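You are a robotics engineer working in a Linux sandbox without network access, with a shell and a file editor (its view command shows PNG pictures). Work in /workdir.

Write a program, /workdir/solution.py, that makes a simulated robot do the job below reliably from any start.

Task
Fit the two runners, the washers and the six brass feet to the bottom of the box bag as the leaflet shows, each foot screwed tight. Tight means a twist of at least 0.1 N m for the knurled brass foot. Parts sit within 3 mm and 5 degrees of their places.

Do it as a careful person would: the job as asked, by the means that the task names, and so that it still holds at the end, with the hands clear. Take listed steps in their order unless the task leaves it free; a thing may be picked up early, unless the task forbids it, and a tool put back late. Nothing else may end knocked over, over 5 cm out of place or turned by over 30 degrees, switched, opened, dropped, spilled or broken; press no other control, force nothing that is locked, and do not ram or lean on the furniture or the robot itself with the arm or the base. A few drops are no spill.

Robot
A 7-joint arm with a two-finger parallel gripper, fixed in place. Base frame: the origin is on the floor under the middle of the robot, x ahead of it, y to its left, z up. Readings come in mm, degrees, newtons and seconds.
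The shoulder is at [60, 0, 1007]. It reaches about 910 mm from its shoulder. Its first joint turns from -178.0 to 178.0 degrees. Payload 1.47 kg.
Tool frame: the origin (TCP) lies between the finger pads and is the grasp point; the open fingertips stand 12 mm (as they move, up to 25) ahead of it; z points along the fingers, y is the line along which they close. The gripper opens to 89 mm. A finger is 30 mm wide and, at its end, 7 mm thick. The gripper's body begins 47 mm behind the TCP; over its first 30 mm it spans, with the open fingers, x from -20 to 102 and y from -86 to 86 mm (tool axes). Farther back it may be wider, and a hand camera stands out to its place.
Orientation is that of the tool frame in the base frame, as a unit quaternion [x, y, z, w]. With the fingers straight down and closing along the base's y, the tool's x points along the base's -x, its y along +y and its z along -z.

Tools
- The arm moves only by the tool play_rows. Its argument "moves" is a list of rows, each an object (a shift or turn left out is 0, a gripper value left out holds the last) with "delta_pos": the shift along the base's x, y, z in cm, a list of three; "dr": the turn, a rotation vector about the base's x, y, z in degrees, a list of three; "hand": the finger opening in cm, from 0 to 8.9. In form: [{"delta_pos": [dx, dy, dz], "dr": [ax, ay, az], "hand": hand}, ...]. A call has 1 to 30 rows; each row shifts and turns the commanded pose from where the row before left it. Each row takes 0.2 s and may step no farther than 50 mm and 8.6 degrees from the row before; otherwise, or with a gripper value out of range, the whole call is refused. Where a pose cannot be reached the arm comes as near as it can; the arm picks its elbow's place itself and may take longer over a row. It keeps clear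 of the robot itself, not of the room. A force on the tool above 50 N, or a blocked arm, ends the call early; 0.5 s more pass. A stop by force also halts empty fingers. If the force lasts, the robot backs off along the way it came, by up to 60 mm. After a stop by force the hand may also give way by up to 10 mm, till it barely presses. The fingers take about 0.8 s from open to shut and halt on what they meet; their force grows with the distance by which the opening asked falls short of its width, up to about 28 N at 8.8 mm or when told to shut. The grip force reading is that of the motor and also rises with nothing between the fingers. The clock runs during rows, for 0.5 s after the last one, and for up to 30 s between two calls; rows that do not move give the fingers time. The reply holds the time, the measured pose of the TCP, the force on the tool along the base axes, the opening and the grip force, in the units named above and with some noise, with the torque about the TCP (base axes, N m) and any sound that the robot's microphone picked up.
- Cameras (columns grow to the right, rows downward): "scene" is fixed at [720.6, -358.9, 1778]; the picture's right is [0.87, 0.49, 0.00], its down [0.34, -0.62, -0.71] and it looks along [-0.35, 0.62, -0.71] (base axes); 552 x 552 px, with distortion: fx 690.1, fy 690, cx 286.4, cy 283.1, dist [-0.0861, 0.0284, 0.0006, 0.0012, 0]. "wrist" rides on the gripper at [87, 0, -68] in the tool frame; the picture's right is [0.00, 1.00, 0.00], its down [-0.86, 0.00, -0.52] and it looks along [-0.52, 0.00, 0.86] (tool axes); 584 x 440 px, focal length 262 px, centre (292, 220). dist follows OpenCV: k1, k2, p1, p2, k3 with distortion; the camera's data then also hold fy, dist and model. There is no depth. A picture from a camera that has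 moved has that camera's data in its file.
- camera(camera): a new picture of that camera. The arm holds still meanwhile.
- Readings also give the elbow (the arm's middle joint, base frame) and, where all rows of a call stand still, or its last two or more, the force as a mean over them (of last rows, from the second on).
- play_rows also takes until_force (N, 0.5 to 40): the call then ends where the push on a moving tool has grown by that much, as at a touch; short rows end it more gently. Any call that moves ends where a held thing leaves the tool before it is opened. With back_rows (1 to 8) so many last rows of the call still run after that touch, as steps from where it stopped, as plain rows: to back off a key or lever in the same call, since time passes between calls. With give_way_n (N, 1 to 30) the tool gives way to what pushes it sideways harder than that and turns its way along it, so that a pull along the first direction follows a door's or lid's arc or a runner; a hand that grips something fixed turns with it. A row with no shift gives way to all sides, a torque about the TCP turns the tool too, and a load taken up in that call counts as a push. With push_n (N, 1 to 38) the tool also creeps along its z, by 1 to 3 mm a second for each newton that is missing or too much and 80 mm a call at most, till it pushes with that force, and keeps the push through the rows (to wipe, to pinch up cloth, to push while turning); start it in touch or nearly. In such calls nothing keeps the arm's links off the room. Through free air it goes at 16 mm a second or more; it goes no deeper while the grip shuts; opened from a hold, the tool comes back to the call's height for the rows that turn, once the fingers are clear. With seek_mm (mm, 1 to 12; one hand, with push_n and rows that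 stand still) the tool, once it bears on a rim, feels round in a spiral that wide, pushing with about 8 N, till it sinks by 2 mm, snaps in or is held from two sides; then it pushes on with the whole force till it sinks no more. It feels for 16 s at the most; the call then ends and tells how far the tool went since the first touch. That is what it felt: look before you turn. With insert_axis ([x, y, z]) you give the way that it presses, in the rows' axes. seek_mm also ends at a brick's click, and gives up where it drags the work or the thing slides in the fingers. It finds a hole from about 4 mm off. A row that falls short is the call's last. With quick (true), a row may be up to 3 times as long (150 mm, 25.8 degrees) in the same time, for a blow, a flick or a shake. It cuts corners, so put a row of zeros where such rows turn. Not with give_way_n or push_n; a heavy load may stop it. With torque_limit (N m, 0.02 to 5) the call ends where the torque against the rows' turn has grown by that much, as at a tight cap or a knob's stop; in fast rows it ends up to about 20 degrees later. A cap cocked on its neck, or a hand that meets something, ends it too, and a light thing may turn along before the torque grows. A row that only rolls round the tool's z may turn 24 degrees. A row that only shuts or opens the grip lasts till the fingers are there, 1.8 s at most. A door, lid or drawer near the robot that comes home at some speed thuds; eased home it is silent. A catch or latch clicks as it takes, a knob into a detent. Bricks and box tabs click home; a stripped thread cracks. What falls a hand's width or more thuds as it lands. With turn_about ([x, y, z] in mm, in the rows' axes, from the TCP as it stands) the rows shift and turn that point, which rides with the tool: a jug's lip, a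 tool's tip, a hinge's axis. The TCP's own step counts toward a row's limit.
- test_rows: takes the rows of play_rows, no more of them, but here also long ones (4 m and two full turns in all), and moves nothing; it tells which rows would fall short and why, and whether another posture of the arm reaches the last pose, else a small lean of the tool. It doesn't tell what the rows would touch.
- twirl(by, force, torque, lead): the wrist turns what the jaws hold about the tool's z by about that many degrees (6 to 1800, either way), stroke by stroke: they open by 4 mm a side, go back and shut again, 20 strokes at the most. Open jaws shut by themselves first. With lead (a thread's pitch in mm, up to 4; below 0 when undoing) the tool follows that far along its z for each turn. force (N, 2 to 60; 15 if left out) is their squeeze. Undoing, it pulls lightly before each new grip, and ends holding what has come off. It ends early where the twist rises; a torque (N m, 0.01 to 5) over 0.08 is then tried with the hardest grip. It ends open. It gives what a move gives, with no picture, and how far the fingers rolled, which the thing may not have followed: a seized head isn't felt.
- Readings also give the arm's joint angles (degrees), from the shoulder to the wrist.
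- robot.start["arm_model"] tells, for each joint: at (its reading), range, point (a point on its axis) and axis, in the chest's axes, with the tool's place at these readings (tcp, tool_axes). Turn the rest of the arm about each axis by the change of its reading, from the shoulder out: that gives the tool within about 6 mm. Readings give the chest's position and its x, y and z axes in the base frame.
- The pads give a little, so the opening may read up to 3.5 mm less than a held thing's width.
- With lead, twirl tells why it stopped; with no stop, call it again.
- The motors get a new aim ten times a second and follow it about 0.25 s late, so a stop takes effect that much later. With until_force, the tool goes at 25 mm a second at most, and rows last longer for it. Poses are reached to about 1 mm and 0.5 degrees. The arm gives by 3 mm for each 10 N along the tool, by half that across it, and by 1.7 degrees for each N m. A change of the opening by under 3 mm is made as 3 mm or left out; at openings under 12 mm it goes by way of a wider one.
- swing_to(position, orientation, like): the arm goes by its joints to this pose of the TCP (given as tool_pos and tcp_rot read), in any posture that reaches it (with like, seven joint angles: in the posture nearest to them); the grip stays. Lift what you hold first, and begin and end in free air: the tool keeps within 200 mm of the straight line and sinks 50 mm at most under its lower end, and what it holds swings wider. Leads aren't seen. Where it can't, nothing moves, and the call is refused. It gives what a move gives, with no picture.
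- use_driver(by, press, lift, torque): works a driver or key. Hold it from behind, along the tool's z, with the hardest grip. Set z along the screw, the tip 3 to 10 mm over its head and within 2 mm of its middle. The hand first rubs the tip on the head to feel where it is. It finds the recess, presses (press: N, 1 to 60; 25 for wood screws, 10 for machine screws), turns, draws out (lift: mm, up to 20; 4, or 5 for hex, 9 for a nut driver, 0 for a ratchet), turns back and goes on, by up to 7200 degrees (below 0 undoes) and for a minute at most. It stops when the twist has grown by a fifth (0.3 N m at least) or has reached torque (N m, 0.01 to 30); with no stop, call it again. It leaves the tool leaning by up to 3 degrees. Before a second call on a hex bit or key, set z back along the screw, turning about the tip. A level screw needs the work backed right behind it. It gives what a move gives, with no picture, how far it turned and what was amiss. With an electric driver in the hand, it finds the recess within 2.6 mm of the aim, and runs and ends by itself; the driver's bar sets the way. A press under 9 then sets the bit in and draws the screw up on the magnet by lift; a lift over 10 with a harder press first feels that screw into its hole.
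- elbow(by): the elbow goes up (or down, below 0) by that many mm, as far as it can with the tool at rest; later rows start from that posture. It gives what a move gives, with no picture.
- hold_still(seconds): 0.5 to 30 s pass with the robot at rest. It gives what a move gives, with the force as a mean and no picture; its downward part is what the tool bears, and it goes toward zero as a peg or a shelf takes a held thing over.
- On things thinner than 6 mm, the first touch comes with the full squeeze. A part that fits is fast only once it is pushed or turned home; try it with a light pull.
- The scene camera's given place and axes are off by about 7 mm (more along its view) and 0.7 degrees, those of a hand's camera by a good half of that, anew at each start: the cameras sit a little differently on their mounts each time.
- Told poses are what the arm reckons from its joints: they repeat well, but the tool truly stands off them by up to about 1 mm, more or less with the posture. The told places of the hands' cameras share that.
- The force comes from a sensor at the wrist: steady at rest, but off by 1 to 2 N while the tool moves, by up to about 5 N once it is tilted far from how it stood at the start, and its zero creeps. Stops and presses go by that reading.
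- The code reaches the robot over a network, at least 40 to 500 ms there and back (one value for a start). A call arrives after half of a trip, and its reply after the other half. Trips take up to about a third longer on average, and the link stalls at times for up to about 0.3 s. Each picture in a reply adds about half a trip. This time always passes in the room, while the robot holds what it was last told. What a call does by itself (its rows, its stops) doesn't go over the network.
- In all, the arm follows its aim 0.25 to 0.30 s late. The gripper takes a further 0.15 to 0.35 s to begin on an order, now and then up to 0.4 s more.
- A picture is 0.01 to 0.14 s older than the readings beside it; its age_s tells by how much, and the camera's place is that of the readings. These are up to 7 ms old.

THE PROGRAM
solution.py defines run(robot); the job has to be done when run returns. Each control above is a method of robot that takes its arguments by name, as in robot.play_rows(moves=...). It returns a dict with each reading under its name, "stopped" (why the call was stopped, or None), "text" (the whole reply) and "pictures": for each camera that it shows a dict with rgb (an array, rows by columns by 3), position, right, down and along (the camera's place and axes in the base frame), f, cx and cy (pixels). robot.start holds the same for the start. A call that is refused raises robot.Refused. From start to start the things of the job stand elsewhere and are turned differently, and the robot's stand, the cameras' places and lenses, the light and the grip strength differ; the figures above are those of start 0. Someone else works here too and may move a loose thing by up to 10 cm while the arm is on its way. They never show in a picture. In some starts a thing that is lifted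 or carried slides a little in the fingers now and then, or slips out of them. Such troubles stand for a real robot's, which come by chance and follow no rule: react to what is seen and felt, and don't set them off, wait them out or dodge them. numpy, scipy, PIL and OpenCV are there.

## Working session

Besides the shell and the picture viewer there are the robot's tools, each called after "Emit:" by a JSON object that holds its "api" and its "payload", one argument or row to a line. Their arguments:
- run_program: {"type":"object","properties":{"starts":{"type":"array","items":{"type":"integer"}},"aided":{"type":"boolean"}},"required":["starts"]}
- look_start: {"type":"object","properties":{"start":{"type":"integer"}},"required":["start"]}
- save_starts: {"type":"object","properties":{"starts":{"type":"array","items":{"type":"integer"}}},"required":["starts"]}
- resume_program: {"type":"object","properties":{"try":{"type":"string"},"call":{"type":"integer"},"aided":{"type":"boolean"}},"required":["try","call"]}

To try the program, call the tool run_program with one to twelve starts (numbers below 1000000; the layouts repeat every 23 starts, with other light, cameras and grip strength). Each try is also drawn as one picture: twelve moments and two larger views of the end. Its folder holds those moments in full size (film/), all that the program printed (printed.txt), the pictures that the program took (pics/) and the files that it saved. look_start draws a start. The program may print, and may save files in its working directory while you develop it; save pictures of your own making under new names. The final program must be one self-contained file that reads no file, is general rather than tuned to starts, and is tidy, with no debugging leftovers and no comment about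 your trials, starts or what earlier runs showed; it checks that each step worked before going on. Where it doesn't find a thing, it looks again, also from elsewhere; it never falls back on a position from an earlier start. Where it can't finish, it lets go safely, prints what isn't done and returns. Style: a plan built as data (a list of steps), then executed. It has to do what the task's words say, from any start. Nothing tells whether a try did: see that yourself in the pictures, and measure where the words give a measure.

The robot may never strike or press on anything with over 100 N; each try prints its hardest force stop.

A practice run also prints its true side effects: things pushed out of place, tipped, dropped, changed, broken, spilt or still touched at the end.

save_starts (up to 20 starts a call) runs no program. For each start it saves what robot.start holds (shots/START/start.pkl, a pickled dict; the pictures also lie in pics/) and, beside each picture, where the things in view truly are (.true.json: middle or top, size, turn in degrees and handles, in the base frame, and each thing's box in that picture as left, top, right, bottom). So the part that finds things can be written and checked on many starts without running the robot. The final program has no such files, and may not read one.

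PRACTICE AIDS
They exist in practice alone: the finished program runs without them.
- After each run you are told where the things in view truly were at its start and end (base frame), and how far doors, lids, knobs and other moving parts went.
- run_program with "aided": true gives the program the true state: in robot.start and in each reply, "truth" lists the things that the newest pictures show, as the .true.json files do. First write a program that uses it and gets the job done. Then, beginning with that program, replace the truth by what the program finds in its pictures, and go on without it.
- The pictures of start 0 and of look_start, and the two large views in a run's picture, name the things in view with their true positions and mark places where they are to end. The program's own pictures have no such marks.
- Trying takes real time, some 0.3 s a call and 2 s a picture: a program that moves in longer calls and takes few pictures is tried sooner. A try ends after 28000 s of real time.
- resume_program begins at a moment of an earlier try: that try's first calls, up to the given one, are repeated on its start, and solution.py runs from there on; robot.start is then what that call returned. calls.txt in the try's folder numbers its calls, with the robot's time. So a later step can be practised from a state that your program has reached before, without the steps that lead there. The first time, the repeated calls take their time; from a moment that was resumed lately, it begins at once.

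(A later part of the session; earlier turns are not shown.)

Emit:
{"api": "run_program", "payload": {
  "starts": [1,3,7,9,10,11,12,13,15,18,19,20],
  "aided": true
}}

```text
start 1: the program ran to its end; ended at 39 s after 25 calls; force stops 0; side effects: none; picture: runs/013_start1/film.png
truly, at the start (base frame, mm): tan leather runner middle [333.0, 173.0, 759.0], turned -89.0 degrees; tan leather runner middle [389.0, 173.0, 759.0], turned -89.0 degrees; black washer middle [449.0, 370.0, 758.0], turned -90.0 degrees; black washer middle [509.0, 370.0, 758.0], turned -90.0 degrees; black washer middle [569.0, 370.0, 758.0], turned -90.0 degrees; black washer middle [380.0, -7.0, 758.0], turned -89.0 degrees; black washer middle [440.0, -6.0, 758.0], turned -89.0 degrees; black washer middle [500.0, -5.0, 758.0], turned -89.0 degrees; knurled brass foot middle [366.0, 354.0, 747.0], turned 28.0 degrees; knurled brass foot middle [634.0, 346.0, 747.0], turned 32.0 degrees; knurled brass foot middle [489.0, 484.0, 747.0], turned 42.0 degrees; knurled brass foot middle [698.0, 152.0, 747.0], turned 97.0 degrees; knurled brass foot middle [661.0, 87.0, 747.0], turned -131.0 degrees; knurled brass foot middle [608.0, -109.0, 747.0], turned 39.0 degrees; fittings board middle [440.0, -33.0, 751.0], turned -89.0 degrees; red tint bottle middle [384.0, -194.0, 782.0], turned -94.0 degrees
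truly, at the end (base frame, mm): tan leather runner middle [333.0, 173.0, 759.0], turned -89.0 degrees; tan leather runner middle [389.0, 173.0, 759.0], turned -89.0 degrees; black washer middle [449.0, 370.0, 758.0], turned -90.0 degrees; black washer middle [509.0, 370.0, 758.0], turned -90.0 degrees; black washer middle [569.0, 370.0, 758.0], turned -90.0 degrees; black washer middle [380.0, -7.0, 758.0], turned -89.0 degrees; black washer middle [440.0, -6.0, 758.0], turned -89.0 degrees; black washer middle [500.0, -5.0, 758.0], turned -89.0 degrees; knurled brass foot middle [366.0, 354.0, 747.0], turned 28.0 degrees; knurled brass foot middle [634.0, 346.0, 747.0], turned 32.0 degrees; knurled brass foot middle [489.0, 484.0, 747.0], turned 42.0 degrees; knurled brass foot middle [698.0, 152.0, 747.0], turned 97.0 degrees; knurled brass foot middle [661.0, 87.0, 747.0], turned -131.0 degrees; knurled brass foot middle [608.0, -109.0, 747.0], turned 39.0 degrees; upturned box bag middle [551.0, 175.0, 816.0], turned -90.0 degrees; runner rest middle [361.0, 173.0, 747.0], turned -89.0 degrees

start 3: the program ran to its end; ended at 40 s after 25 calls; force stops 0; side effects: none; picture: runs/013_start3/film.png
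truly, at the start (base frame, mm): tan leather runner middle [155.0, 435.0, 759.0], turned -34.0 degrees; tan leather runner middle [187.0, 482.0, 759.0], turned -34.0 degrees; black washer middle [77.0, 584.0, 758.0], turned -47.0 degrees; black washer middle [121.0, 626.0, 758.0], turned -47.0 degrees; black washer middle [164.0, 667.0, 758.0], turned -47.0 degrees; black washer middle [362.0, 349.0, 758.0], turned -43.0 degrees; black washer middle [403.0, 393.0, 758.0], turned -43.0 degrees; black washer middle [444.0, 437.0, 758.0], turned -43.0 degrees; knurled brass foot middle [185.0, 765.0, 747.0], turned 125.0 degrees; knurled brass foot middle [-5.0, 547.0, 747.0], turned 87.0 degrees; knurled brass foot middle [250.0, 718.0, 747.0], turned 169.0 degrees; knurled brass foot middle [534.0, 439.0, 747.0], turned 88.0 degrees; knurled brass foot middle [444.0, 589.0, 747.0], turned -55.0 degrees; knurled brass foot middle [493.0, 301.0, 747.0], turned -103.0 degrees; upturned box bag middle [301.0, 549.0, 816.0], turned -45.0 degrees; runner rest middle [171.0, 458.0, 747.0], turned -34.0 degrees
truly, at the end (base frame, mm): tan leather runner middle [155.0, 435.0, 759.0], turned -34.0 degrees; tan leather runner middle [187.0, 482.0, 759.0], turned -34.0 degrees; black washer middle [77.0, 584.0, 758.0], turned -47.0 degrees; black washer middle [121.0, 626.0, 758.0], turned -47.0 degrees; black washer middle [164.0, 667.0, 758.0], turned -47.0 degrees; black washer middle [362.0, 349.0, 758.0], turned -43.0 degrees; black washer middle [403.0, 393.0, 758.0], turned -43.0 degrees; black washer middle [444.0, 437.0, 758.0], turned -43.0 degrees; knurled brass foot middle [185.0, 765.0, 747.0], turned 125.0 degrees; knurled brass foot middle [-5.0, 547.0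, 747.0], turned 87.0 degrees; knurled brass foot middle [250.0, 718.0, 747.0], turned 169.0 degrees; knurled brass foot middle [534.0, 439.0, 747.0], turned 88.0 degrees; knurled brass foot middle [444.0, 589.0, 747.0], turned -55.0 degrees; knurled brass foot middle [493.0, 301.0, 747.0], turned -103.0 degrees; upturned box bag middle [301.0, 549.0, 816.0], turned -45.0 degrees; runner rest middle [171.0, 458.0, 747.0], turned -34.0 degrees

start 7: the program ran to its end; ended at 37 s after 25 calls; force stops 0; side effects: none; picture: runs/013_start7/film.png
truly, at the start (base frame, mm): tan leather runner middle [453.0, 257.0, 759.0], turned -83.0 degrees; tan leather runner middle [508.0, 264.0, 759.0], turned -83.0 degrees; black washer middle [549.0, 420.0, 758.0], turned -90.0 degrees; black washer middle [609.0, 420.0, 758.0], turned -90.0 degrees; black washer middle [669.0, 420.0, 758.0], turned -90.0 degrees; black washer middle [535.0, 37.0, 758.0], turned -90.0 degrees; black washer middle [595.0, 38.0, 758.0], turned -90.0 degrees; black washer middle [655.0, 38.0, 758.0], turned -90.0 degrees; knurled brass foot middle [445.0, 398.0, 747.0], turned -114.0 degrees; knurled brass foot middle [760.0, 434.0, 747.0], turned 3.0 degrees; knurled brass foot middle [732.0, 518.0, 747.0], turned -55.0 degrees; knurled brass foot middle [752.0, 3.0, 747.0], turned 87.0 degrees; knurled brass foot middle [749.0, 71.0, 747.0], turned -114.0 degrees; knurled brass foot middle [556.0, -77.0, 747.0], turned 74.0 degrees; red tint bottle middle [484.0, -144.0, 782.0], turned -94.0 degrees; brown polish jar middle [484.0, -222.0, 766.0], turned -95.0 degrees
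truly, at the end (base frame, mm): tan leather runner middle [453.0, 257.0, 759.0], turned -83.0 degrees; tan leather runner middle [508.0, 264.0, 759.0], turned -83.0 degrees; black washer middle [549.0, 420.0, 758.0], turned -90.0 degrees; black washer middle [609.0, 420.0, 758.0], turned -90.0 degrees; black washer middle [669.0, 420.0, 758.0], turned -90.0 degrees; black washer middle [535.0, 37.0, 758.0], turned -90.0 degrees; black washer middle [595.0, 38.0, 758.0], turned -90.0 degrees; black washer middle [655.0, 38.0, 758.0], turned -90.0 degrees; knurled brass foot middle [445.0, 398.0, 747.0], turned -114.0 degrees; knurled brass foot middle [760.0, 434.0, 747.0], turned 3.0 degrees; knurled brass foot middle [732.0, 518.0, 747.0], turned -55.0 degrees; knurled brass foot middle [752.0, 3.0, 747.0], turned 87.0 degrees; knurled brass foot middle [749.0, 71.0, 747.0], turned -114.0 degrees; knurled brass foot middle [556.0, -77.0, 747.0], turned 74.0 degrees; upturned box bag middle [651.0, 225.0, 816.0], turned -90.0 degrees; runner rest middle [480.0, 261.0, 747.0], turned -83.0 degrees

start 9: the program ran to its end; ended at 58 s after 40 calls; force stops 0; side effects: none; picture: runs/013_start9/film.png
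truly, at the start (base frame, mm): tan leather runner middle [279.0, 152.0, 759.0], turned -90.0 degrees; tan leather runner middle [335.0, 152.0, 759.0], turned -90.0 degrees; black washer middle [326.0, 395.0, 758.0], turned -88.0 degrees; black washer middle [386.0, 398.0, 758.0], turned -88.0 degrees; black washer middle [446.0, 400.0, 758.0], turned -88.0 degrees; black washer middle [383.0, -17.0, 758.0], turned -89.0 degrees; black washer middle [443.0, -16.0, 758.0], turned -89.0 degrees; black washer middle [503.0, -16.0, 758.0], turned -89.0 degrees; knurled brass foot middle [220.0, 224.0, 747.0], turned -155.0 degrees; knurled brass foot middle [576.0, 462.0, 747.0], turned 51.0 degrees; knurled brass foot middle [282.0, 311.0, 747.0], turned -19.0 degrees; knurled brass foot middle [433.0, -129.0, 747.0], turned -142.0 degrees; knurled brass foot middle [556.0, -28.0, 747.0], turned -74.0 degrees; knurled brass foot middle [313.0, -52.0, 747.0], turned 112.0 degrees; upturned box bag middle [451.0, 175.0, 816.0], turned -90.0 degrees; fittings board middle [385.0, 425.0, 751.0], turned -88.0 degrees
truly, at the end (base frame, mm): tan leather runner middle [279.0, 152.0, 759.0], turned -90.0 degrees; tan leather runner middle [335.0, 152.0, 759.0], turned -90.0 degrees; black washer middle [326.0, 395.0, 758.0], turned -88.0 degrees; black washer middle [386.0, 398.0, 758.0], turned -88.0 degrees; black washer middle [446.0, 400.0, 758.0], turned -88.0 degrees; black washer middle [383.0, -17.0, 758.0], turned -89.0 degrees; black washer middle [443.0, -16.0, 758.0], turned -89.0 degrees; black washer middle [503.0, -16.0, 758.0], turned -89.0 degrees; knurled brass foot middle [220.0, 224.0, 747.0], turned -155.0 degrees; knurled brass foot middle [576.0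, 462.0, 747.0], turned 51.0 degrees; knurled brass foot middle [282.0, 311.0, 747.0], turned -19.0 degrees; knurled brass foot middle [433.0, -129.0, 747.0], turned -142.0 degrees; knurled brass foot middle [556.0, -28.0, 747.0], turned -74.0 degrees; knurled brass foot middle [313.0, -52.0, 747.0], turned 112.0 degrees; upturned box bag middle [451.0, 175.0, 816.0], turned -90.0 degrees; runner rest middle [307.0, 152.0, 747.0], turned -90.0 degrees

start 10: the program ran to its end; ended at 37 s after 25 calls; force stops 0; side effects: none; picture: runs/013_start10/film.png
truly, at the start (base frame, mm): tan leather runner middle [216.0, 441.0, 759.0], turned -32.0 degrees; tan leather runner middle [246.0, 488.0, 759.0], turned -32.0 degrees; black washer middle [126.0, 650.0, 758.0], turned -45.0 degrees; black washer middle [169.0, 692.0, 758.0], turned -45.0 degrees; black washer middle [211.0, 735.0, 758.0], turned -45.0 degrees; black washer middle [395.0, 370.0, 758.0], turned -43.0 degrees; black washer middle [435.0, 415.0, 758.0], turned -43.0 degrees; black washer middle [476.0, 459.0, 758.0], turned -43.0 degrees; knurled brass foot middle [111.0, 795.0, 747.0], turned 175.0 degrees; knurled brass foot middle [143.0, 589.0, 747.0], turned 108.0 degrees; knurled brass foot middle [35.0, 668.0, 747.0], turned 160.0 degrees; knurled brass foot middle [362.0, 270.0, 747.0], turned 147.0 degrees; knurled brass foot middle [507.0, 380.0, 755.0], turned -32.0 degrees; knurled brass foot middle [564.0, 372.0, 747.0], turned -31.0 degrees; red tint bottle middle [479.0, 205.0, 782.0], turned -49.0 degrees; brown polish jar middle [535.0, 150.0, 766.0], turned -50.0 degrees
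truly, at the end (base frame, mm): tan leather runner middle [216.0, 441.0, 759.0], turned -32.0 degrees; tan leather runner middle [246.0, 488.0, 759.0], turned -32.0 degrees; black washer middle [126.0, 650.0, 758.0], turned -45.0 degrees; black washer middle [169.0, 692.0, 758.0], turned -45.0 degrees; black washer middle [211.0, 735.0, 758.0], turned -45.0 degrees; black washer middle [395.0, 370.0, 758.0], turned -43.0 degrees; black washer middle [435.0, 415.0, 758.0], turned -43.0 degrees; black washer middle [476.0, 459.0, 758.0], turned -43.0 degrees; knurled brass foot middle [111.0, 795.0, 747.0], turned 175.0 degrees; knurled brass foot middle [35.0, 668.0, 747.0], turned 160.0 degrees; knurled brass foot middle [362.0, 270.0, 747.0], turned 147.0 degrees; knurled brass foot middle [507.0, 380.0, 755.0], turned -32.0 degrees; knurled brass foot middle [564.0, 372.0, 747.0], turned -31.0 degrees; upturned box bag middle [337.0, 584.0, 816.0], turned -45.0 degrees; runner rest middle [231.0, 464.0, 747.0], turned -32.0 degrees; fittings board middle [455.0, 396.0, 751.0], turned -43.0 degrees

start 11: the program ran to its end; ended at 50 s after 25 calls; force stops 0; side effects: none; picture: runs/013_start11/film.png
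truly, at the start (base frame, mm): tan leather runner middle [454.0, 181.0, 759.0], turned -84.0 degrees; tan leather runner middle [509.0, 187.0, 759.0], turned -84.0 degrees; black washer middle [549.0, 370.0, 758.0], turned -90.0 degrees; black washer middle [609.0, 370.0, 758.0], turned -90.0 degrees; black washer middle [669.0, 370.0, 758.0], turned -90.0 degrees; black washer middle [503.0, -43.0, 758.0], turned -98.0 degrees; black washer middle [562.0, -52.0, 758.0], turned -98.0 degrees; black washer middle [622.0, -60.0, 758.0], turned -98.0 degrees; knurled brass foot middle [590.0, 319.0, 747.0], turned 2.0 degrees; knurled brass foot middle [436.0, 388.0, 747.0], turned -107.0 degrees; knurled brass foot middle [747.0, 404.0, 747.0], turned 163.0 degrees; knurled brass foot middle [754.0, -61.0, 747.0], turned -31.0 degrees; knurled brass foot middle [679.0, 12.0, 747.0], turned -162.0 degrees; knurled brass foot middle [702.0, -37.0, 747.0], turned -96.0 degrees; red tint bottle middle [484.0, -194.0, 782.0], turned -94.0 degrees; brown polish jar middle [484.0, -272.0, 766.0], turned -95.0 degrees
truly, at the end (base frame, mm): tan leather runner middle [454.0, 181.0, 759.0], turned -84.0 degrees; tan leather runner middle [509.0, 187.0, 759.0], turned -84.0 degrees; black washer middle [549.0, 370.0, 758.0], turned -90.0 degrees; black washer middle [609.0, 370.0, 758.0], turned -90.0 degrees; black washer middle [669.0, 370.0, 758.0], turned -90.0 degrees; black washer middle [503.0, -43.0, 758.0], turned -98.0 degrees; black washer middle [562.0, -52.0, 758.0], turned -98.0 degrees; black washer middle [622.0, -60.0, 758.0], turned -98.0 degrees; knurled brass foot middle [590.0, 319.0, 747.0], turned 2.0 degrees; knurled brass foot middle [436.0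, 388.0, 747.0], turned -107.0 degrees; knurled brass foot middle [747.0, 404.0, 747.0], turned 163.0 degrees; knurled brass foot middle [754.0, -61.0, 747.0], turned -31.0 degrees; knurled brass foot middle [679.0, 12.0, 747.0], turned -162.0 degrees; knurled brass foot middle [702.0, -37.0, 747.0], turned -96.0 degrees; upturned box bag middle [651.0, 175.0, 816.0], turned -90.0 degrees; runner rest middle [482.0, 184.0, 747.0], turned -84.0 degrees

start 12: the program ran to its end; ended at 42 s after 25 calls; force stops 0; side effects: none; picture: runs/013_start12/film.png
truly, at the start (base frame, mm): tan leather runner middle [454.0, 144.0, 759.0], turned -96.0 degrees; tan leather runner middle [510.0, 138.0, 759.0], turned -96.0 degrees; black washer middle [482.0, 352.0, 758.0], turned -102.0 degrees; black washer middle [540.0, 340.0, 758.0], turned -102.0 degrees; black washer middle [599.0, 327.0, 758.0], turned -102.0 degrees; black washer middle [558.0, -92.0, 758.0], turned -94.0 degrees; black washer middle [618.0, -96.0, 758.0], turned -94.0 degrees; black washer middle [677.0, -101.0, 758.0], turned -94.0 degrees; knurled brass foot middle [758.0, 367.0, 747.0], turned -105.0 degrees; knurled brass foot middle [777.0, 426.0, 747.0], turned -38.0 degrees; knurled brass foot middle [566.0, 407.0, 755.0], turned 129.0 degrees; knurled brass foot middle [526.0, -27.0, 747.0], turned 144.0 degrees; knurled brass foot middle [443.0, -98.0, 747.0], turned -14.0 degrees; knurled brass foot middle [827.0, -167.0, 747.0], turned 147.0 degrees; red tint bottle middle [484.0, -244.0, 782.0], turned -94.0 degrees; runner rest middle [482.0, 141.0, 747.0], turned -96.0 degrees
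truly, at the end (base frame, mm): tan leather runner middle [454.0, 144.0, 759.0], turned -96.0 degrees; tan leather runner middle [510.0, 138.0, 759.0], turned -96.0 degrees; black washer middle [482.0, 352.0, 758.0], turned -102.0 degrees; black washer middle [540.0, 340.0, 758.0], turned -102.0 degrees; black washer middle [599.0, 327.0, 758.0], turned -102.0 degrees; black washer middle [558.0, -92.0, 758.0], turned -94.0 degrees; black washer middle [618.0, -96.0, 758.0], turned -94.0 degrees; black washer middle [677.0, -101.0, 758.0], turned -94.0 degrees; knurled brass foot middle [758.0, 367.0, 747.0], turned -105.0 degrees; knurled brass foot middle [777.0, 426.0, 747.0], turned -38.0 degrees; knurled brass foot middle [566.0, 407.0, 755.0], turned 129.0 degrees; knurled brass foot middle [443.0, -98.0, 747.0], turned -14.0 degrees; knurled brass foot middle [827.0, -167.0, 747.0], turned 147.0 degrees; upturned box bag middle [651.0, 125.0, 816.0], turned -90.0 degrees; runner rest middle [482.0, 141.0, 747.0], turned -96.0 degrees; leaflet middle [917.0, 147.0, 873.0], turned -95.0 degrees

start 13: the program ran to its end; ended at 35 s after 25 calls; force stops 0; side effects: none; picture: runs/013_start13/film.png
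truly, at the start (base frame, mm): tan leather runner middle [234.0, 332.0, 759.0], turned -36.0 degrees; tan leather runner middle [267.0, 377.0, 759.0], turned -36.0 degrees; black washer middle [162.0, 544.0, 758.0], turned -45.0 degrees; black washer middle [204.0, 586.0, 758.0], turned -45.0 degrees; black washer middle [247.0, 629.0, 758.0], turned -45.0 degrees; black washer middle [458.0, 296.0, 758.0], turned -69.0 degrees; black washer middle [514.0, 317.0, 758.0], turned -69.0 degrees; black washer middle [570.0, 339.0, 758.0], turned -69.0 degrees; knurled brass foot middle [292.0, 674.0, 747.0], turned -44.0 degrees; knurled brass foot middle [92.0, 528.0, 747.0], turned -97.0 degrees; knurled brass foot middle [215.0, 539.0, 747.0], turned 50.0 degrees; knurled brass foot middle [542.0, 229.0, 749.0], turned 30.0 degrees; knurled brass foot middle [590.0, 441.0, 747.0], turned 22.0 degrees; knurled brass foot middle [423.0, 163.0, 747.0], turned -120.0 degrees; runner rest middle [251.0, 355.0, 747.0], turned -36.0 degrees; fittings board middle [185.0, 605.0, 751.0], turned -45.0 degrees
truly, at the end (base frame, mm): tan leather runner middle [234.0, 332.0, 759.0], turned -36.0 degrees; tan leather runner middle [267.0, 377.0, 759.0], turned -36.0 degrees; black washer middle [162.0, 544.0, 758.0], turned -45.0 degrees; black washer middle [204.0, 586.0, 758.0], turned -45.0 degrees; black washer middle [247.0, 629.0, 758.0], turned -45.0 degrees; black washer middle [458.0, 296.0, 758.0], turned -69.0 degrees; black washer middle [514.0, 317.0, 758.0], turned -69.0 degrees; black washer middle [570.0, 339.0, 758.0], turned -69.0 degrees; knurled brass foot middle [292.0, 674.0, 747.0], turned -44.0 degrees; knurled brass foot middle [92.0, 528.0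, 747.0], turned -97.0 degrees; knurled brass foot middle [542.0, 229.0, 749.0], turned 30.0 degrees; knurled brass foot middle [590.0, 441.0, 747.0], turned 22.0 degrees; knurled brass foot middle [423.0, 163.0, 747.0], turned -120.0 degrees; upturned box bag middle [372.0, 478.0, 816.0], turned -45.0 degrees; runner rest middle [251.0, 355.0, 747.0], turned -36.0 degrees; leaflet middle [484.0, 680.0, 873.0], turned -41.0 degrees

start 15: the program ran to its end; ended at 36 s after 25 calls; force stops 0; side effects: none; picture: runs/013_start15/film.png
truly, at the start (base frame, mm): tan leather runner middle [251.0, 420.0, 759.0], turned -50.0 degrees; tan leather runner middle [294.0, 456.0, 759.0], turned -50.0 degrees; black washer middle [137.0, 622.0, 758.0], turned -44.0 degrees; black washer middle [179.0, 666.0, 758.0], turned -44.0 degrees; black washer middle [220.0, 709.0, 758.0], turned -44.0 degrees; black washer middle [403.0, 238.0, 758.0], turned -14.0 degrees; black washer middle [418.0, 296.0, 758.0], turned -14.0 degrees; black washer middle [432.0, 354.0, 758.0], turned -14.0 degrees; knurled brass foot middle [175.0, 553.0, 747.0], turned -75.0 degrees; knurled brass foot middle [41.0, 571.0, 747.0], turned 54.0 degrees; knurled brass foot middle [331.0, 789.0, 747.0], turned 162.0 degrees; knurled brass foot middle [517.0, 607.0, 747.0], turned 119.0 degrees; knurled brass foot middle [215.0, 378.0, 747.0], turned 53.0 degrees; knurled brass foot middle [456.0, 662.0, 747.0], turned 83.0 degrees
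truly, at the end (base frame, mm): tan leather runner middle [251.0, 420.0, 759.0], turned -50.0 degrees; tan leather runner middle [294.0, 456.0, 759.0], turned -50.0 degrees; black washer middle [137.0, 622.0, 758.0], turned -44.0 degrees; black washer middle [179.0, 666.0, 758.0], turned -44.0 degrees; black washer middle [220.0, 709.0, 758.0], turned -44.0 degrees; black washer middle [403.0, 238.0, 758.0], turned -14.0 degrees; black washer middle [418.0, 296.0, 758.0], turned -14.0 degrees; black washer middle [432.0, 354.0, 758.0], turned -14.0 degrees; knurled brass foot middle [175.0, 553.0, 747.0], turned -75.0 degrees; knurled brass foot middle [41.0, 571.0, 747.0], turned 54.0 degrees; knurled brass foot middle [331.0, 789.0, 747.0], turned 162.0 degrees; knurled brass foot middle [517.0, 607.0, 747.0], turned 119.0 degrees; knurled brass foot middle [215.0, 378.0, 747.0], turned 53.0 degrees; knurled brass foot middle [456.0, 662.0, 747.0], turned 83.0 degrees; upturned box bag middle [372.0, 549.0, 816.0], turned -45.0 degrees; runner rest middle [273.0, 438.0, 747.0], turned -50.0 degrees

start 18: the program ran to its end; ended at 37 s after 25 calls; force stops 0; side effects: none; picture: runs/013_start18/film.png
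truly, at the start (base frame, mm): tan leather runner middle [222.0, 351.0, 759.0], turned -43.0 degrees; tan leather runner middle [260.0, 392.0, 759.0], turned -43.0 degrees; black washer middle [109.0, 555.0, 758.0], turned -49.0 degrees; black washer middle [155.0, 594.0, 758.0], turned -49.0 degrees; black washer middle [200.0, 633.0, 758.0], turned -49.0 degrees; black washer middle [394.0, 321.0, 758.0], turned -46.0 degrees; black washer middle [438.0, 362.0, 758.0], turned -46.0 degrees; black washer middle [481.0, 404.0, 758.0], turned -46.0 degrees; knurled brass foot middle [19.0, 532.0, 747.0], turned 90.0 degrees; knurled brass foot middle [229.0, 744.0, 747.0], turned 99.0 degrees; knurled brass foot middle [333.0, 701.0, 747.0], turned 102.0 degrees; knurled brass foot middle [416.0, 210.0, 747.0], turned -132.0 degrees; knurled brass foot middle [312.0, 244.0, 747.0], turned 164.0 degrees; knurled brass foot middle [550.0, 495.0, 747.0], turned 46.0 degrees; fittings board middle [137.0, 615.0, 751.0], turned -49.0 degrees; runner rest middle [241.0, 371.0, 747.0], turned -43.0 degrees
truly, at the end (base frame, mm): tan leather runner middle [222.0, 351.0, 759.0], turned -43.0 degrees; tan leather runner middle [260.0, 392.0, 759.0], turned -43.0 degrees; black washer middle [109.0, 555.0, 758.0], turned -49.0 degrees; black washer middle [155.0, 594.0, 758.0], turned -49.0 degrees; black washer middle [200.0, 633.0, 758.0], turned -49.0 degrees; black washer middle [394.0, 321.0, 758.0], turned -46.0 degrees; black washer middle [438.0, 362.0, 758.0], turned -46.0 degrees; black washer middle [481.0, 404.0, 758.0], turned -46.0 degrees; knurled brass foot middle [19.0, 532.0, 747.0], turned 90.0 degrees; knurled brass foot middle [229.0, 744.0,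 747.0], turned 99.0 degrees; knurled brass foot middle [333.0, 701.0, 747.0], turned 102.0 degrees; knurled brass foot middle [416.0, 210.0, 747.0], turned -132.0 degrees; knurled brass foot middle [312.0, 244.0, 747.0], turned 164.0 degrees; knurled brass foot middle [550.0, 495.0, 747.0], turned 46.0 degrees; upturned box bag middle [337.0, 514.0, 816.0], turned -45.0 degrees; runner rest middle [241.0, 371.0, 747.0], turned -43.0 degrees

start 19: the program ran to its end; ended at 36 s after 25 calls; force stops 0; side effects: none; picture: runs/013_start19/film.png
truly, at the start (base frame, mm): tan leather runner middle [153.0, 347.0, 759.0], turned -53.0 degrees; tan leather runner middle [198.0, 381.0, 759.0], turned -53.0 degrees; black washer middle [12.0, 515.0, 758.0], turned -40.0 degrees; black washer middle [51.0, 561.0, 758.0], turned -40.0 degrees; black washer middle [89.0, 607.0, 758.0], turned -40.0 degrees; black washer middle [312.0, 250.0, 758.0], turned -43.0 degrees; black washer middle [352.0, 295.0, 758.0], turned -43.0 degrees; black washer middle [393.0, 339.0, 758.0], turned -43.0 degrees; knurled brass foot middle [201.0, 709.0, 747.0], turned 84.0 degrees; knurled brass foot middle [94.0, 728.0, 747.0], turned -79.0 degrees; knurled brass foot middle [321.0, 624.0, 747.0], turned -115.0 degrees; knurled brass foot middle [575.0, 387.0, 747.0], turned 132.0 degrees; knurled brass foot middle [282.0, 192.0, 747.0], turned -120.0 degrees; knurled brass foot middle [520.0, 378.0, 747.0], turned -17.0 degrees
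truly, at the end (base frame, mm): tan leather runner middle [153.0, 347.0, 759.0], turned -53.0 degrees; tan leather runner middle [198.0, 381.0, 759.0], turned -53.0 degrees; black washer middle [12.0, 515.0, 758.0], turned -40.0 degrees; black washer middle [51.0, 561.0, 758.0], turned -40.0 degrees; black washer middle [89.0, 607.0, 758.0], turned -40.0 degrees; black washer middle [312.0, 250.0, 758.0], turned -43.0 degrees; black washer middle [352.0, 295.0, 758.0], turned -43.0 degrees; black washer middle [393.0, 339.0, 758.0], turned -43.0 degrees; knurled brass foot middle [201.0, 709.0, 747.0], turned 84.0 degrees; knurled brass foot middle [94.0, 728.0, 747.0], turned -79.0 degrees; knurled brass foot middle [321.0, 624.0, 747.0], turned -115.0 degrees; knurled brass foot middle [575.0, 387.0, 747.0], turned 132.0 degrees; knurled brass foot middle [282.0, 192.0, 747.0], turned -120.0 degrees; knurled brass foot middle [520.0, 378.0, 747.0], turned -17.0 degrees; upturned box bag middle [266.0, 514.0, 816.0], turned -45.0 degrees; runner rest middle [176.0, 364.0, 747.0], turned -53.0 degrees

start 20: the program ran to its end; ended at 39 s after 25 calls; force stops 0; side effects: none; picture: runs/013_start20/film.png
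truly, at the start (base frame, mm): tan leather runner middle [179.0, 319.0, 759.0], turned -48.0 degrees; tan leather runner middle [221.0, 356.0, 759.0], turned -48.0 degrees; black washer middle [114.0, 601.0, 758.0], turned -49.0 degrees; black washer middle [159.0, 641.0, 758.0], turned -49.0 degrees; black washer middle [205.0, 680.0, 758.0], turned -49.0 degrees; black washer middle [414.0, 311.0, 758.0], turned -44.0 degrees; black washer middle [456.0, 355.0, 758.0], turned -44.0 degrees; black washer middle [497.0, 398.0, 758.0], turned -44.0 degrees; knurled brass foot middle [80.0, 435.0, 747.0], turned -5.0 degrees; knurled brass foot middle [160.0, 721.0, 755.0], turned -93.0 degrees; knurled brass foot middle [125.0, 523.0, 747.0], turned 76.0 degrees; knurled brass foot middle [573.0, 306.0, 747.0], turned -175.0 degrees; knurled brass foot middle [428.0, 230.0, 747.0], turned 99.0 degrees; knurled brass foot middle [351.0, 292.0, 747.0], turned -76.0 degrees; runner rest middle [200.0, 337.0, 747.0], turned -48.0 degrees; upturned box bag middle [301.0, 478.0, 816.0], turned -45.0 degrees
truly, at the end (base frame, mm): tan leather runner middle [179.0, 319.0, 759.0], turned -48.0 degrees; tan leather runner middle [221.0, 356.0, 759.0], turned -48.0 degrees; black washer middle [114.0, 601.0, 758.0], turned -49.0 degrees; black washer middle [159.0, 641.0, 758.0], turned -49.0 degrees; black washer middle [205.0, 680.0, 758.0], turned -49.0 degrees; black washer middle [414.0, 311.0, 758.0], turned -44.0 degrees; black washer middle [456.0, 355.0, 758.0], turned -44.0 degrees; black washer middle [497.0, 398.0, 758.0], turned -44.0 degrees; knurled brass foot middle [80.0, 435.0, 747.0], turned -5.0 degrees; knurled brass foot middle [160.0, 721.0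, 755.0], turned -93.0 degrees; knurled brass foot middle [125.0, 523.0, 747.0], turned 76.0 degrees; knurled brass foot middle [573.0, 306.0, 747.0], turned -175.0 degrees; knurled brass foot middle [428.0, 230.0, 747.0], turned 99.0 degrees; upturned box bag middle [301.0, 478.0, 816.0], turned -45.0 degrees; runner rest middle [200.0, 337.0, 747.0], turned -48.0 degrees; fittings board middle [475.0, 336.0, 751.0], turned -44.0 degrees
```

```bash
cd /workdir; ls; ls dev runs; cat dev/core.py dev/vis.py dev/exp.py dev/show.py
```

```text
dev
pics
runs
shots
solution.py
start0
dev:
base.py
core.py
exp.py
feet.png
leaf.png
lst.py
lst2.py
m0.png
m1.png
m2.png
m3.png
montage.py
show.py
t1.py
t2.py
t3.py
v.png
v2.png
vis.py
w0.png
w1.png
w2.png
w3.png

runs:
003_start2
004_start2
005_start2
006_start17
006_start2
007_start2
008_start2
009_start2
010_start2
011_start2
012_start2
013_start1
013_start10
013_start11
013_start12
013_start13
013_start15
013_start18
013_start19
013_start20
013_start3
013_start7
013_start9
import cv2
import numpy as np
from scipy import ndimage
from scipy.optimize import least_squares
from scipy.spatial.transform import Rotation as Rot

TABLE = 740.0
UP = np.array([0.0, 0.0, 1.0])
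DOWN = Rot.from_quat([0, 1, 0, 0])


def heading(deg):
    return np.array([np.cos(np.radians(deg)), np.sin(np.radians(deg)), 0.0])


def bearing(v):
    return np.degrees(np.arctan2(v[1], v[0]))


def wrap(deg):
    return (deg + 180) % 360 - 180


def unit(v):
    return v / np.linalg.norm(v, axis=-1, keepdims=True)


def attitude(yaw, pitch=0.0, roll=0.0):
    """Tool pointing down with its camera towards `yaw`; `pitch` lifts the camera."""
    return Rot.from_euler("ZYX", [yaw, -pitch, roll], degrees=True) * Rot.from_quat([1, 0, 0, 0])


class View:
    def __init__(self, picture, mount=np.zeros(6)):
        self.rgb = np.asarray(picture["rgb"])
        self.told = (np.array(picture["position"], float),
                     np.column_stack([picture[k] for k in ("right", "down", "along")]))
        self.focal = np.array([picture["f"], picture.get("fy", picture["f"])])
        self.middle = np.array([picture["cx"], picture["cy"]])
        self.dist = np.array(picture.get("dist", np.zeros(5)), float)
        self.remount(mount)

    def remount(self, mount):
        place, axes = self.told
        self.place = place + axes @ mount[:3]
        self.axes = axes @ Rot.from_rotvec(mount[3:], degrees=True).as_matrix()

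    def project(self, points):
        local = (np.asarray(points, float) - self.place) @ self.axes
        flat = local[..., :2] / np.maximum(local[..., 2:], 1e-3)
        if self.dist.any():
            r2 = np.minimum((flat ** 2).sum(-1, keepdims=True), 1.0)
            flat = flat * (1 + self.dist[0] * r2 + self.dist[1] * r2 ** 2)
        return flat * self.focal + self.middle

    def on_level(self, pixels, z):
        pixels = np.asarray(pixels, float)
        flat = ((pixels - self.middle) / self.focal).reshape(-1, 1, 2)
        flat = cv2.undistortPoints(flat, np.eye(3), self.dist).reshape(pixels.shape)
        rays = np.concatenate([flat, np.ones_like(flat[..., :1])], -1) @ self.axes.T
        return self.place + rays * (z - self.place[2]) / np.minimum(rays[..., 2:], -1e-3)

    def sample(self, image, points, outside=0):
        pixels = np.clip(self.project(points), -9999, 9999).astype(np.float32)
        return cv2.remap(image, pixels[..., 0], pixels[..., 1], cv2.INTER_LINEAR, borderValue=outside)


class Chain:
    def __init__(self, start):
        model = start["arm_model"]
        self.at = np.array(model["at"], float)
        self.low, self.high = np.array(model["range"], float).T
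        chest, axes = np.array(start["chest position"]), np.array(start["chest axes"])
        self.points = chest + np.array(model["point"]) @ axes
        self.axes = unit(np.array(model["axis"]) @ axes)
        self.tcp = chest + np.array(model["tcp"]) @ axes
        self.tool = (np.array(model["tool_axes"]) @ axes).T
        self.shoulder = self.points[1]

    def forward(self, joints):
        turns = Rot.from_rotvec(self.axes * (joints - self.at)[:, None], degrees=True).as_matrix()
        turn, shift, points, axes = np.eye(3), np.zeros(3), [], []
        for point, axis, own in zip(self.points, self.axes, turns):
            points.append(turn @ point + shift)
            axes.append(turn @ axis)
            turn = turn @ own
            shift = points[-1] - turn @ point
        return turn @ self.tcp + shift, turn @ self.tool, np.array(points), np.array(axes)

    def solve(self, place, turn, joints=None, margin=4.0):
        azimuth = bearing(place - self.shoulder)
        if joints is None:
            joints = np.array([azimuth, 20, 0, 90, 0, 60, wrap(azimuth - bearing(turn.apply([1, 0, 0])) - bearing(turn.apply([0, 1, 0])) * 0)])
        goal = turn.as_matrix()
        for _ in range(60):
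            tcp, tool, points, axes = self.forward(joints)
            error = np.r_[place - tcp, 200 * cv2.Rodrigues(goal @ tool.T)[0].ravel()]
            if np.abs(error).max() < 0.3:
                return joints
            slope = np.vstack([np.cross(axes, tcp - points).T, 200 * axes.T]) * [1, 1, 0.3, 1, 1, 1, 1]
            step = np.degrees(slope.T @ np.linalg.solve(slope @ slope.T + 30 * np.eye(6), error)) * [1, 1, 0.3, 1, 1, 1, 1]
            joints = np.clip(joints + step * min(1, 20 / np.abs(step).max()), self.low + margin, self.high - margin)
        return None

ANGLES = np.linspace(0, 2 * np.pi, 24, endpoint=False)
DIRECTIONS = np.array([np.cos(ANGLES), np.sin(ANGLES)])


def lathe(profile, count=32):
    turn = np.linspace(0, 2 * np.pi, count, endpoint=False)
    return np.vstack([np.c_[r * np.cos(turn), r * np.sin(turn), np.full(count, z)] for r, z in profile])


def extent(pixels):
    return (pixels @ DIRECTIONS).max(-2)


def blob(score, expected, slack, zoom=4):
    """Extent of the patch of positive `score` that best covers the expected outline."""
    low = np.floor(expected.min(0) - slack).astype(int)
    high = np.ceil(expected.max(0) + slack).astype(int) + 1
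    low, high = np.maximum(low, 0), np.minimum(high, score.shape[::-1])
    if (high - low).min() < 4:
        return None
    patch = cv2.resize(score[low[1]:high[1], low[0]:high[0]], None, fx=zoom, fy=zoom, interpolation=cv2.INTER_LINEAR)
    labels, count = ndimage.label(ndimage.binary_fill_holes(patch > 0))
    best = None
    area = cv2.contourArea(cv2.convexHull(expected.astype(np.float32)))
    for label in range(1, count + 1):
        pixels = (np.argwhere(labels == label)[:, ::-1] + 0.5) / zoom - 0.5 + low
        if 0.4 < len(pixels) / zoom ** 2 / area < 2.0:
            seen = extent(pixels)
            miss = np.abs(seen - extent(expected)).mean()
            if best is None or miss < best[0]:
                best = miss, seen

import pickle
class Arm:
    def __init__(s,robot):
        s.r=robot; s.last=robot.start; s.log=[]; s.sync(); s.mount=np.zeros(6)
        s.chain=Chain(robot.start) if 'arm_model' in robot.start else None
    def sync(s): s.cp,s.cR=s.p,s.R
    @property
    def p(s): return np.array(s.last['tool_pos'],float)
    @property
    def R(s): return Rot.from_quat(s.last['tcp_rot'])
    def P(s,tag):
        l=s.last; extra=[x for x in l['text'].split('\n') if x.split(':')[0] not in ('t','tool_pos','tcp_rot','ft_force','wrist_torque','grip_width','finger_force','joint angles','elbow','chest position','chest axes',"joints allow a turn about the tool's z of")]
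        print(tag,l['t'],l['tool_pos'],'F',l['ft_force'],'T',l['wrist_torque'],'g',l['grip_width'],l['finger_force'],'J7',l['joint angles'][6],extra)
    def call(s,name,show=False,**k):
        r=getattr(s.r,name)(**k)
        if 'tool_pos' in r: s.last=r
        if show or r['stopped']: s.P(name)
        if name not in('play_rows','camera','hold_still') or r['stopped'] or 'push_n' in k: s.sync()
        return r
    def go(s,p,R=None,hand=None,step=40,turn=8,still=2,**k):
        R=s.cR if R is None else R; p=np.array(p,float)
        d=p-s.cp; rv=(R*s.cR.inv()).as_rotvec(degrees=True)
        n=max(1,int(np.ceil(np.linalg.norm(d)/step)),int(np.ceil(np.linalg.norm(rv)/turn)))
        row={'delta_pos':(d/n/10).tolist(),'dr':(rv/n).tolist()}
        if hand is not None: row['hand']=hand/10
        rows=[row]*n+[{}]*still; s.cp,s.cR=p,R
        for i in range(0,len(rows),30):
            r=s.call('play_rows',moves=rows[i:i+30],**k)
            if r['stopped']: break
        return r
    def grip(s,w,show=True): return s.call('play_rows',show=show,moves=[{'hand':w/10},{},{}])
    def swing(s,p,R):
        p=np.array(p,float); q=s.chain.solve(p,R)
        if q is None: print('no ik',p); return False
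        s.call('swing_to',position=p.tolist(),orientation=R.as_quat().tolist(),like=q.tolist()); s.call('hold_still',seconds=.5); s.cp,s.cR=p,R
        return True
    def pic(s,tag,cam='wrist'):
        r=s.call('camera',camera=cam)
        s.log.append((tag,dict(r)))
        return View(r['pictures'][cam],s.mount if cam=='wrist' else np.zeros(6))
    def save(s):
        pickle.dump(s.log,open('log.pkl','wb'))
import sys,pickle,cv2,numpy as np,glob
def tile(ims,cols,scale=1):
    ims=[cv2.resize(i,None,fx=scale,fy=scale,interpolation=cv2.INTER_CUBIC) if scale!=1 else i for i in ims]
    h=max(i.shape[0] for i in ims); w=max(i.shape[1] for i in ims)
    ims=[cv2.copyMakeBorder(i,0,h-i.shape[0],0,w-i.shape[1],0) for i in ims]
    while len(ims)%cols: ims.append(ims[0]*0)
    return np.vstack([np.hstack(ims[i:i+cols]) for i in range(0,len(ims),cols)])
if __name__=='__main__':
    d=sys.argv[1]; cols=int(sys.argv[2]); sc=float(sys.argv[3]); names=sys.argv[4:]
    ims=[]
    for n in names:
        f=glob.glob(f'{d}/pics/{int(n):03d}_*.png')[-1]
        i=cv2.imread(f); cv2.putText(i,n,(5,20),0,.6,(0,255,255),2); ims.append(i)
    cv2.imwrite('dev/v.png',tile(ims,cols,sc))
```

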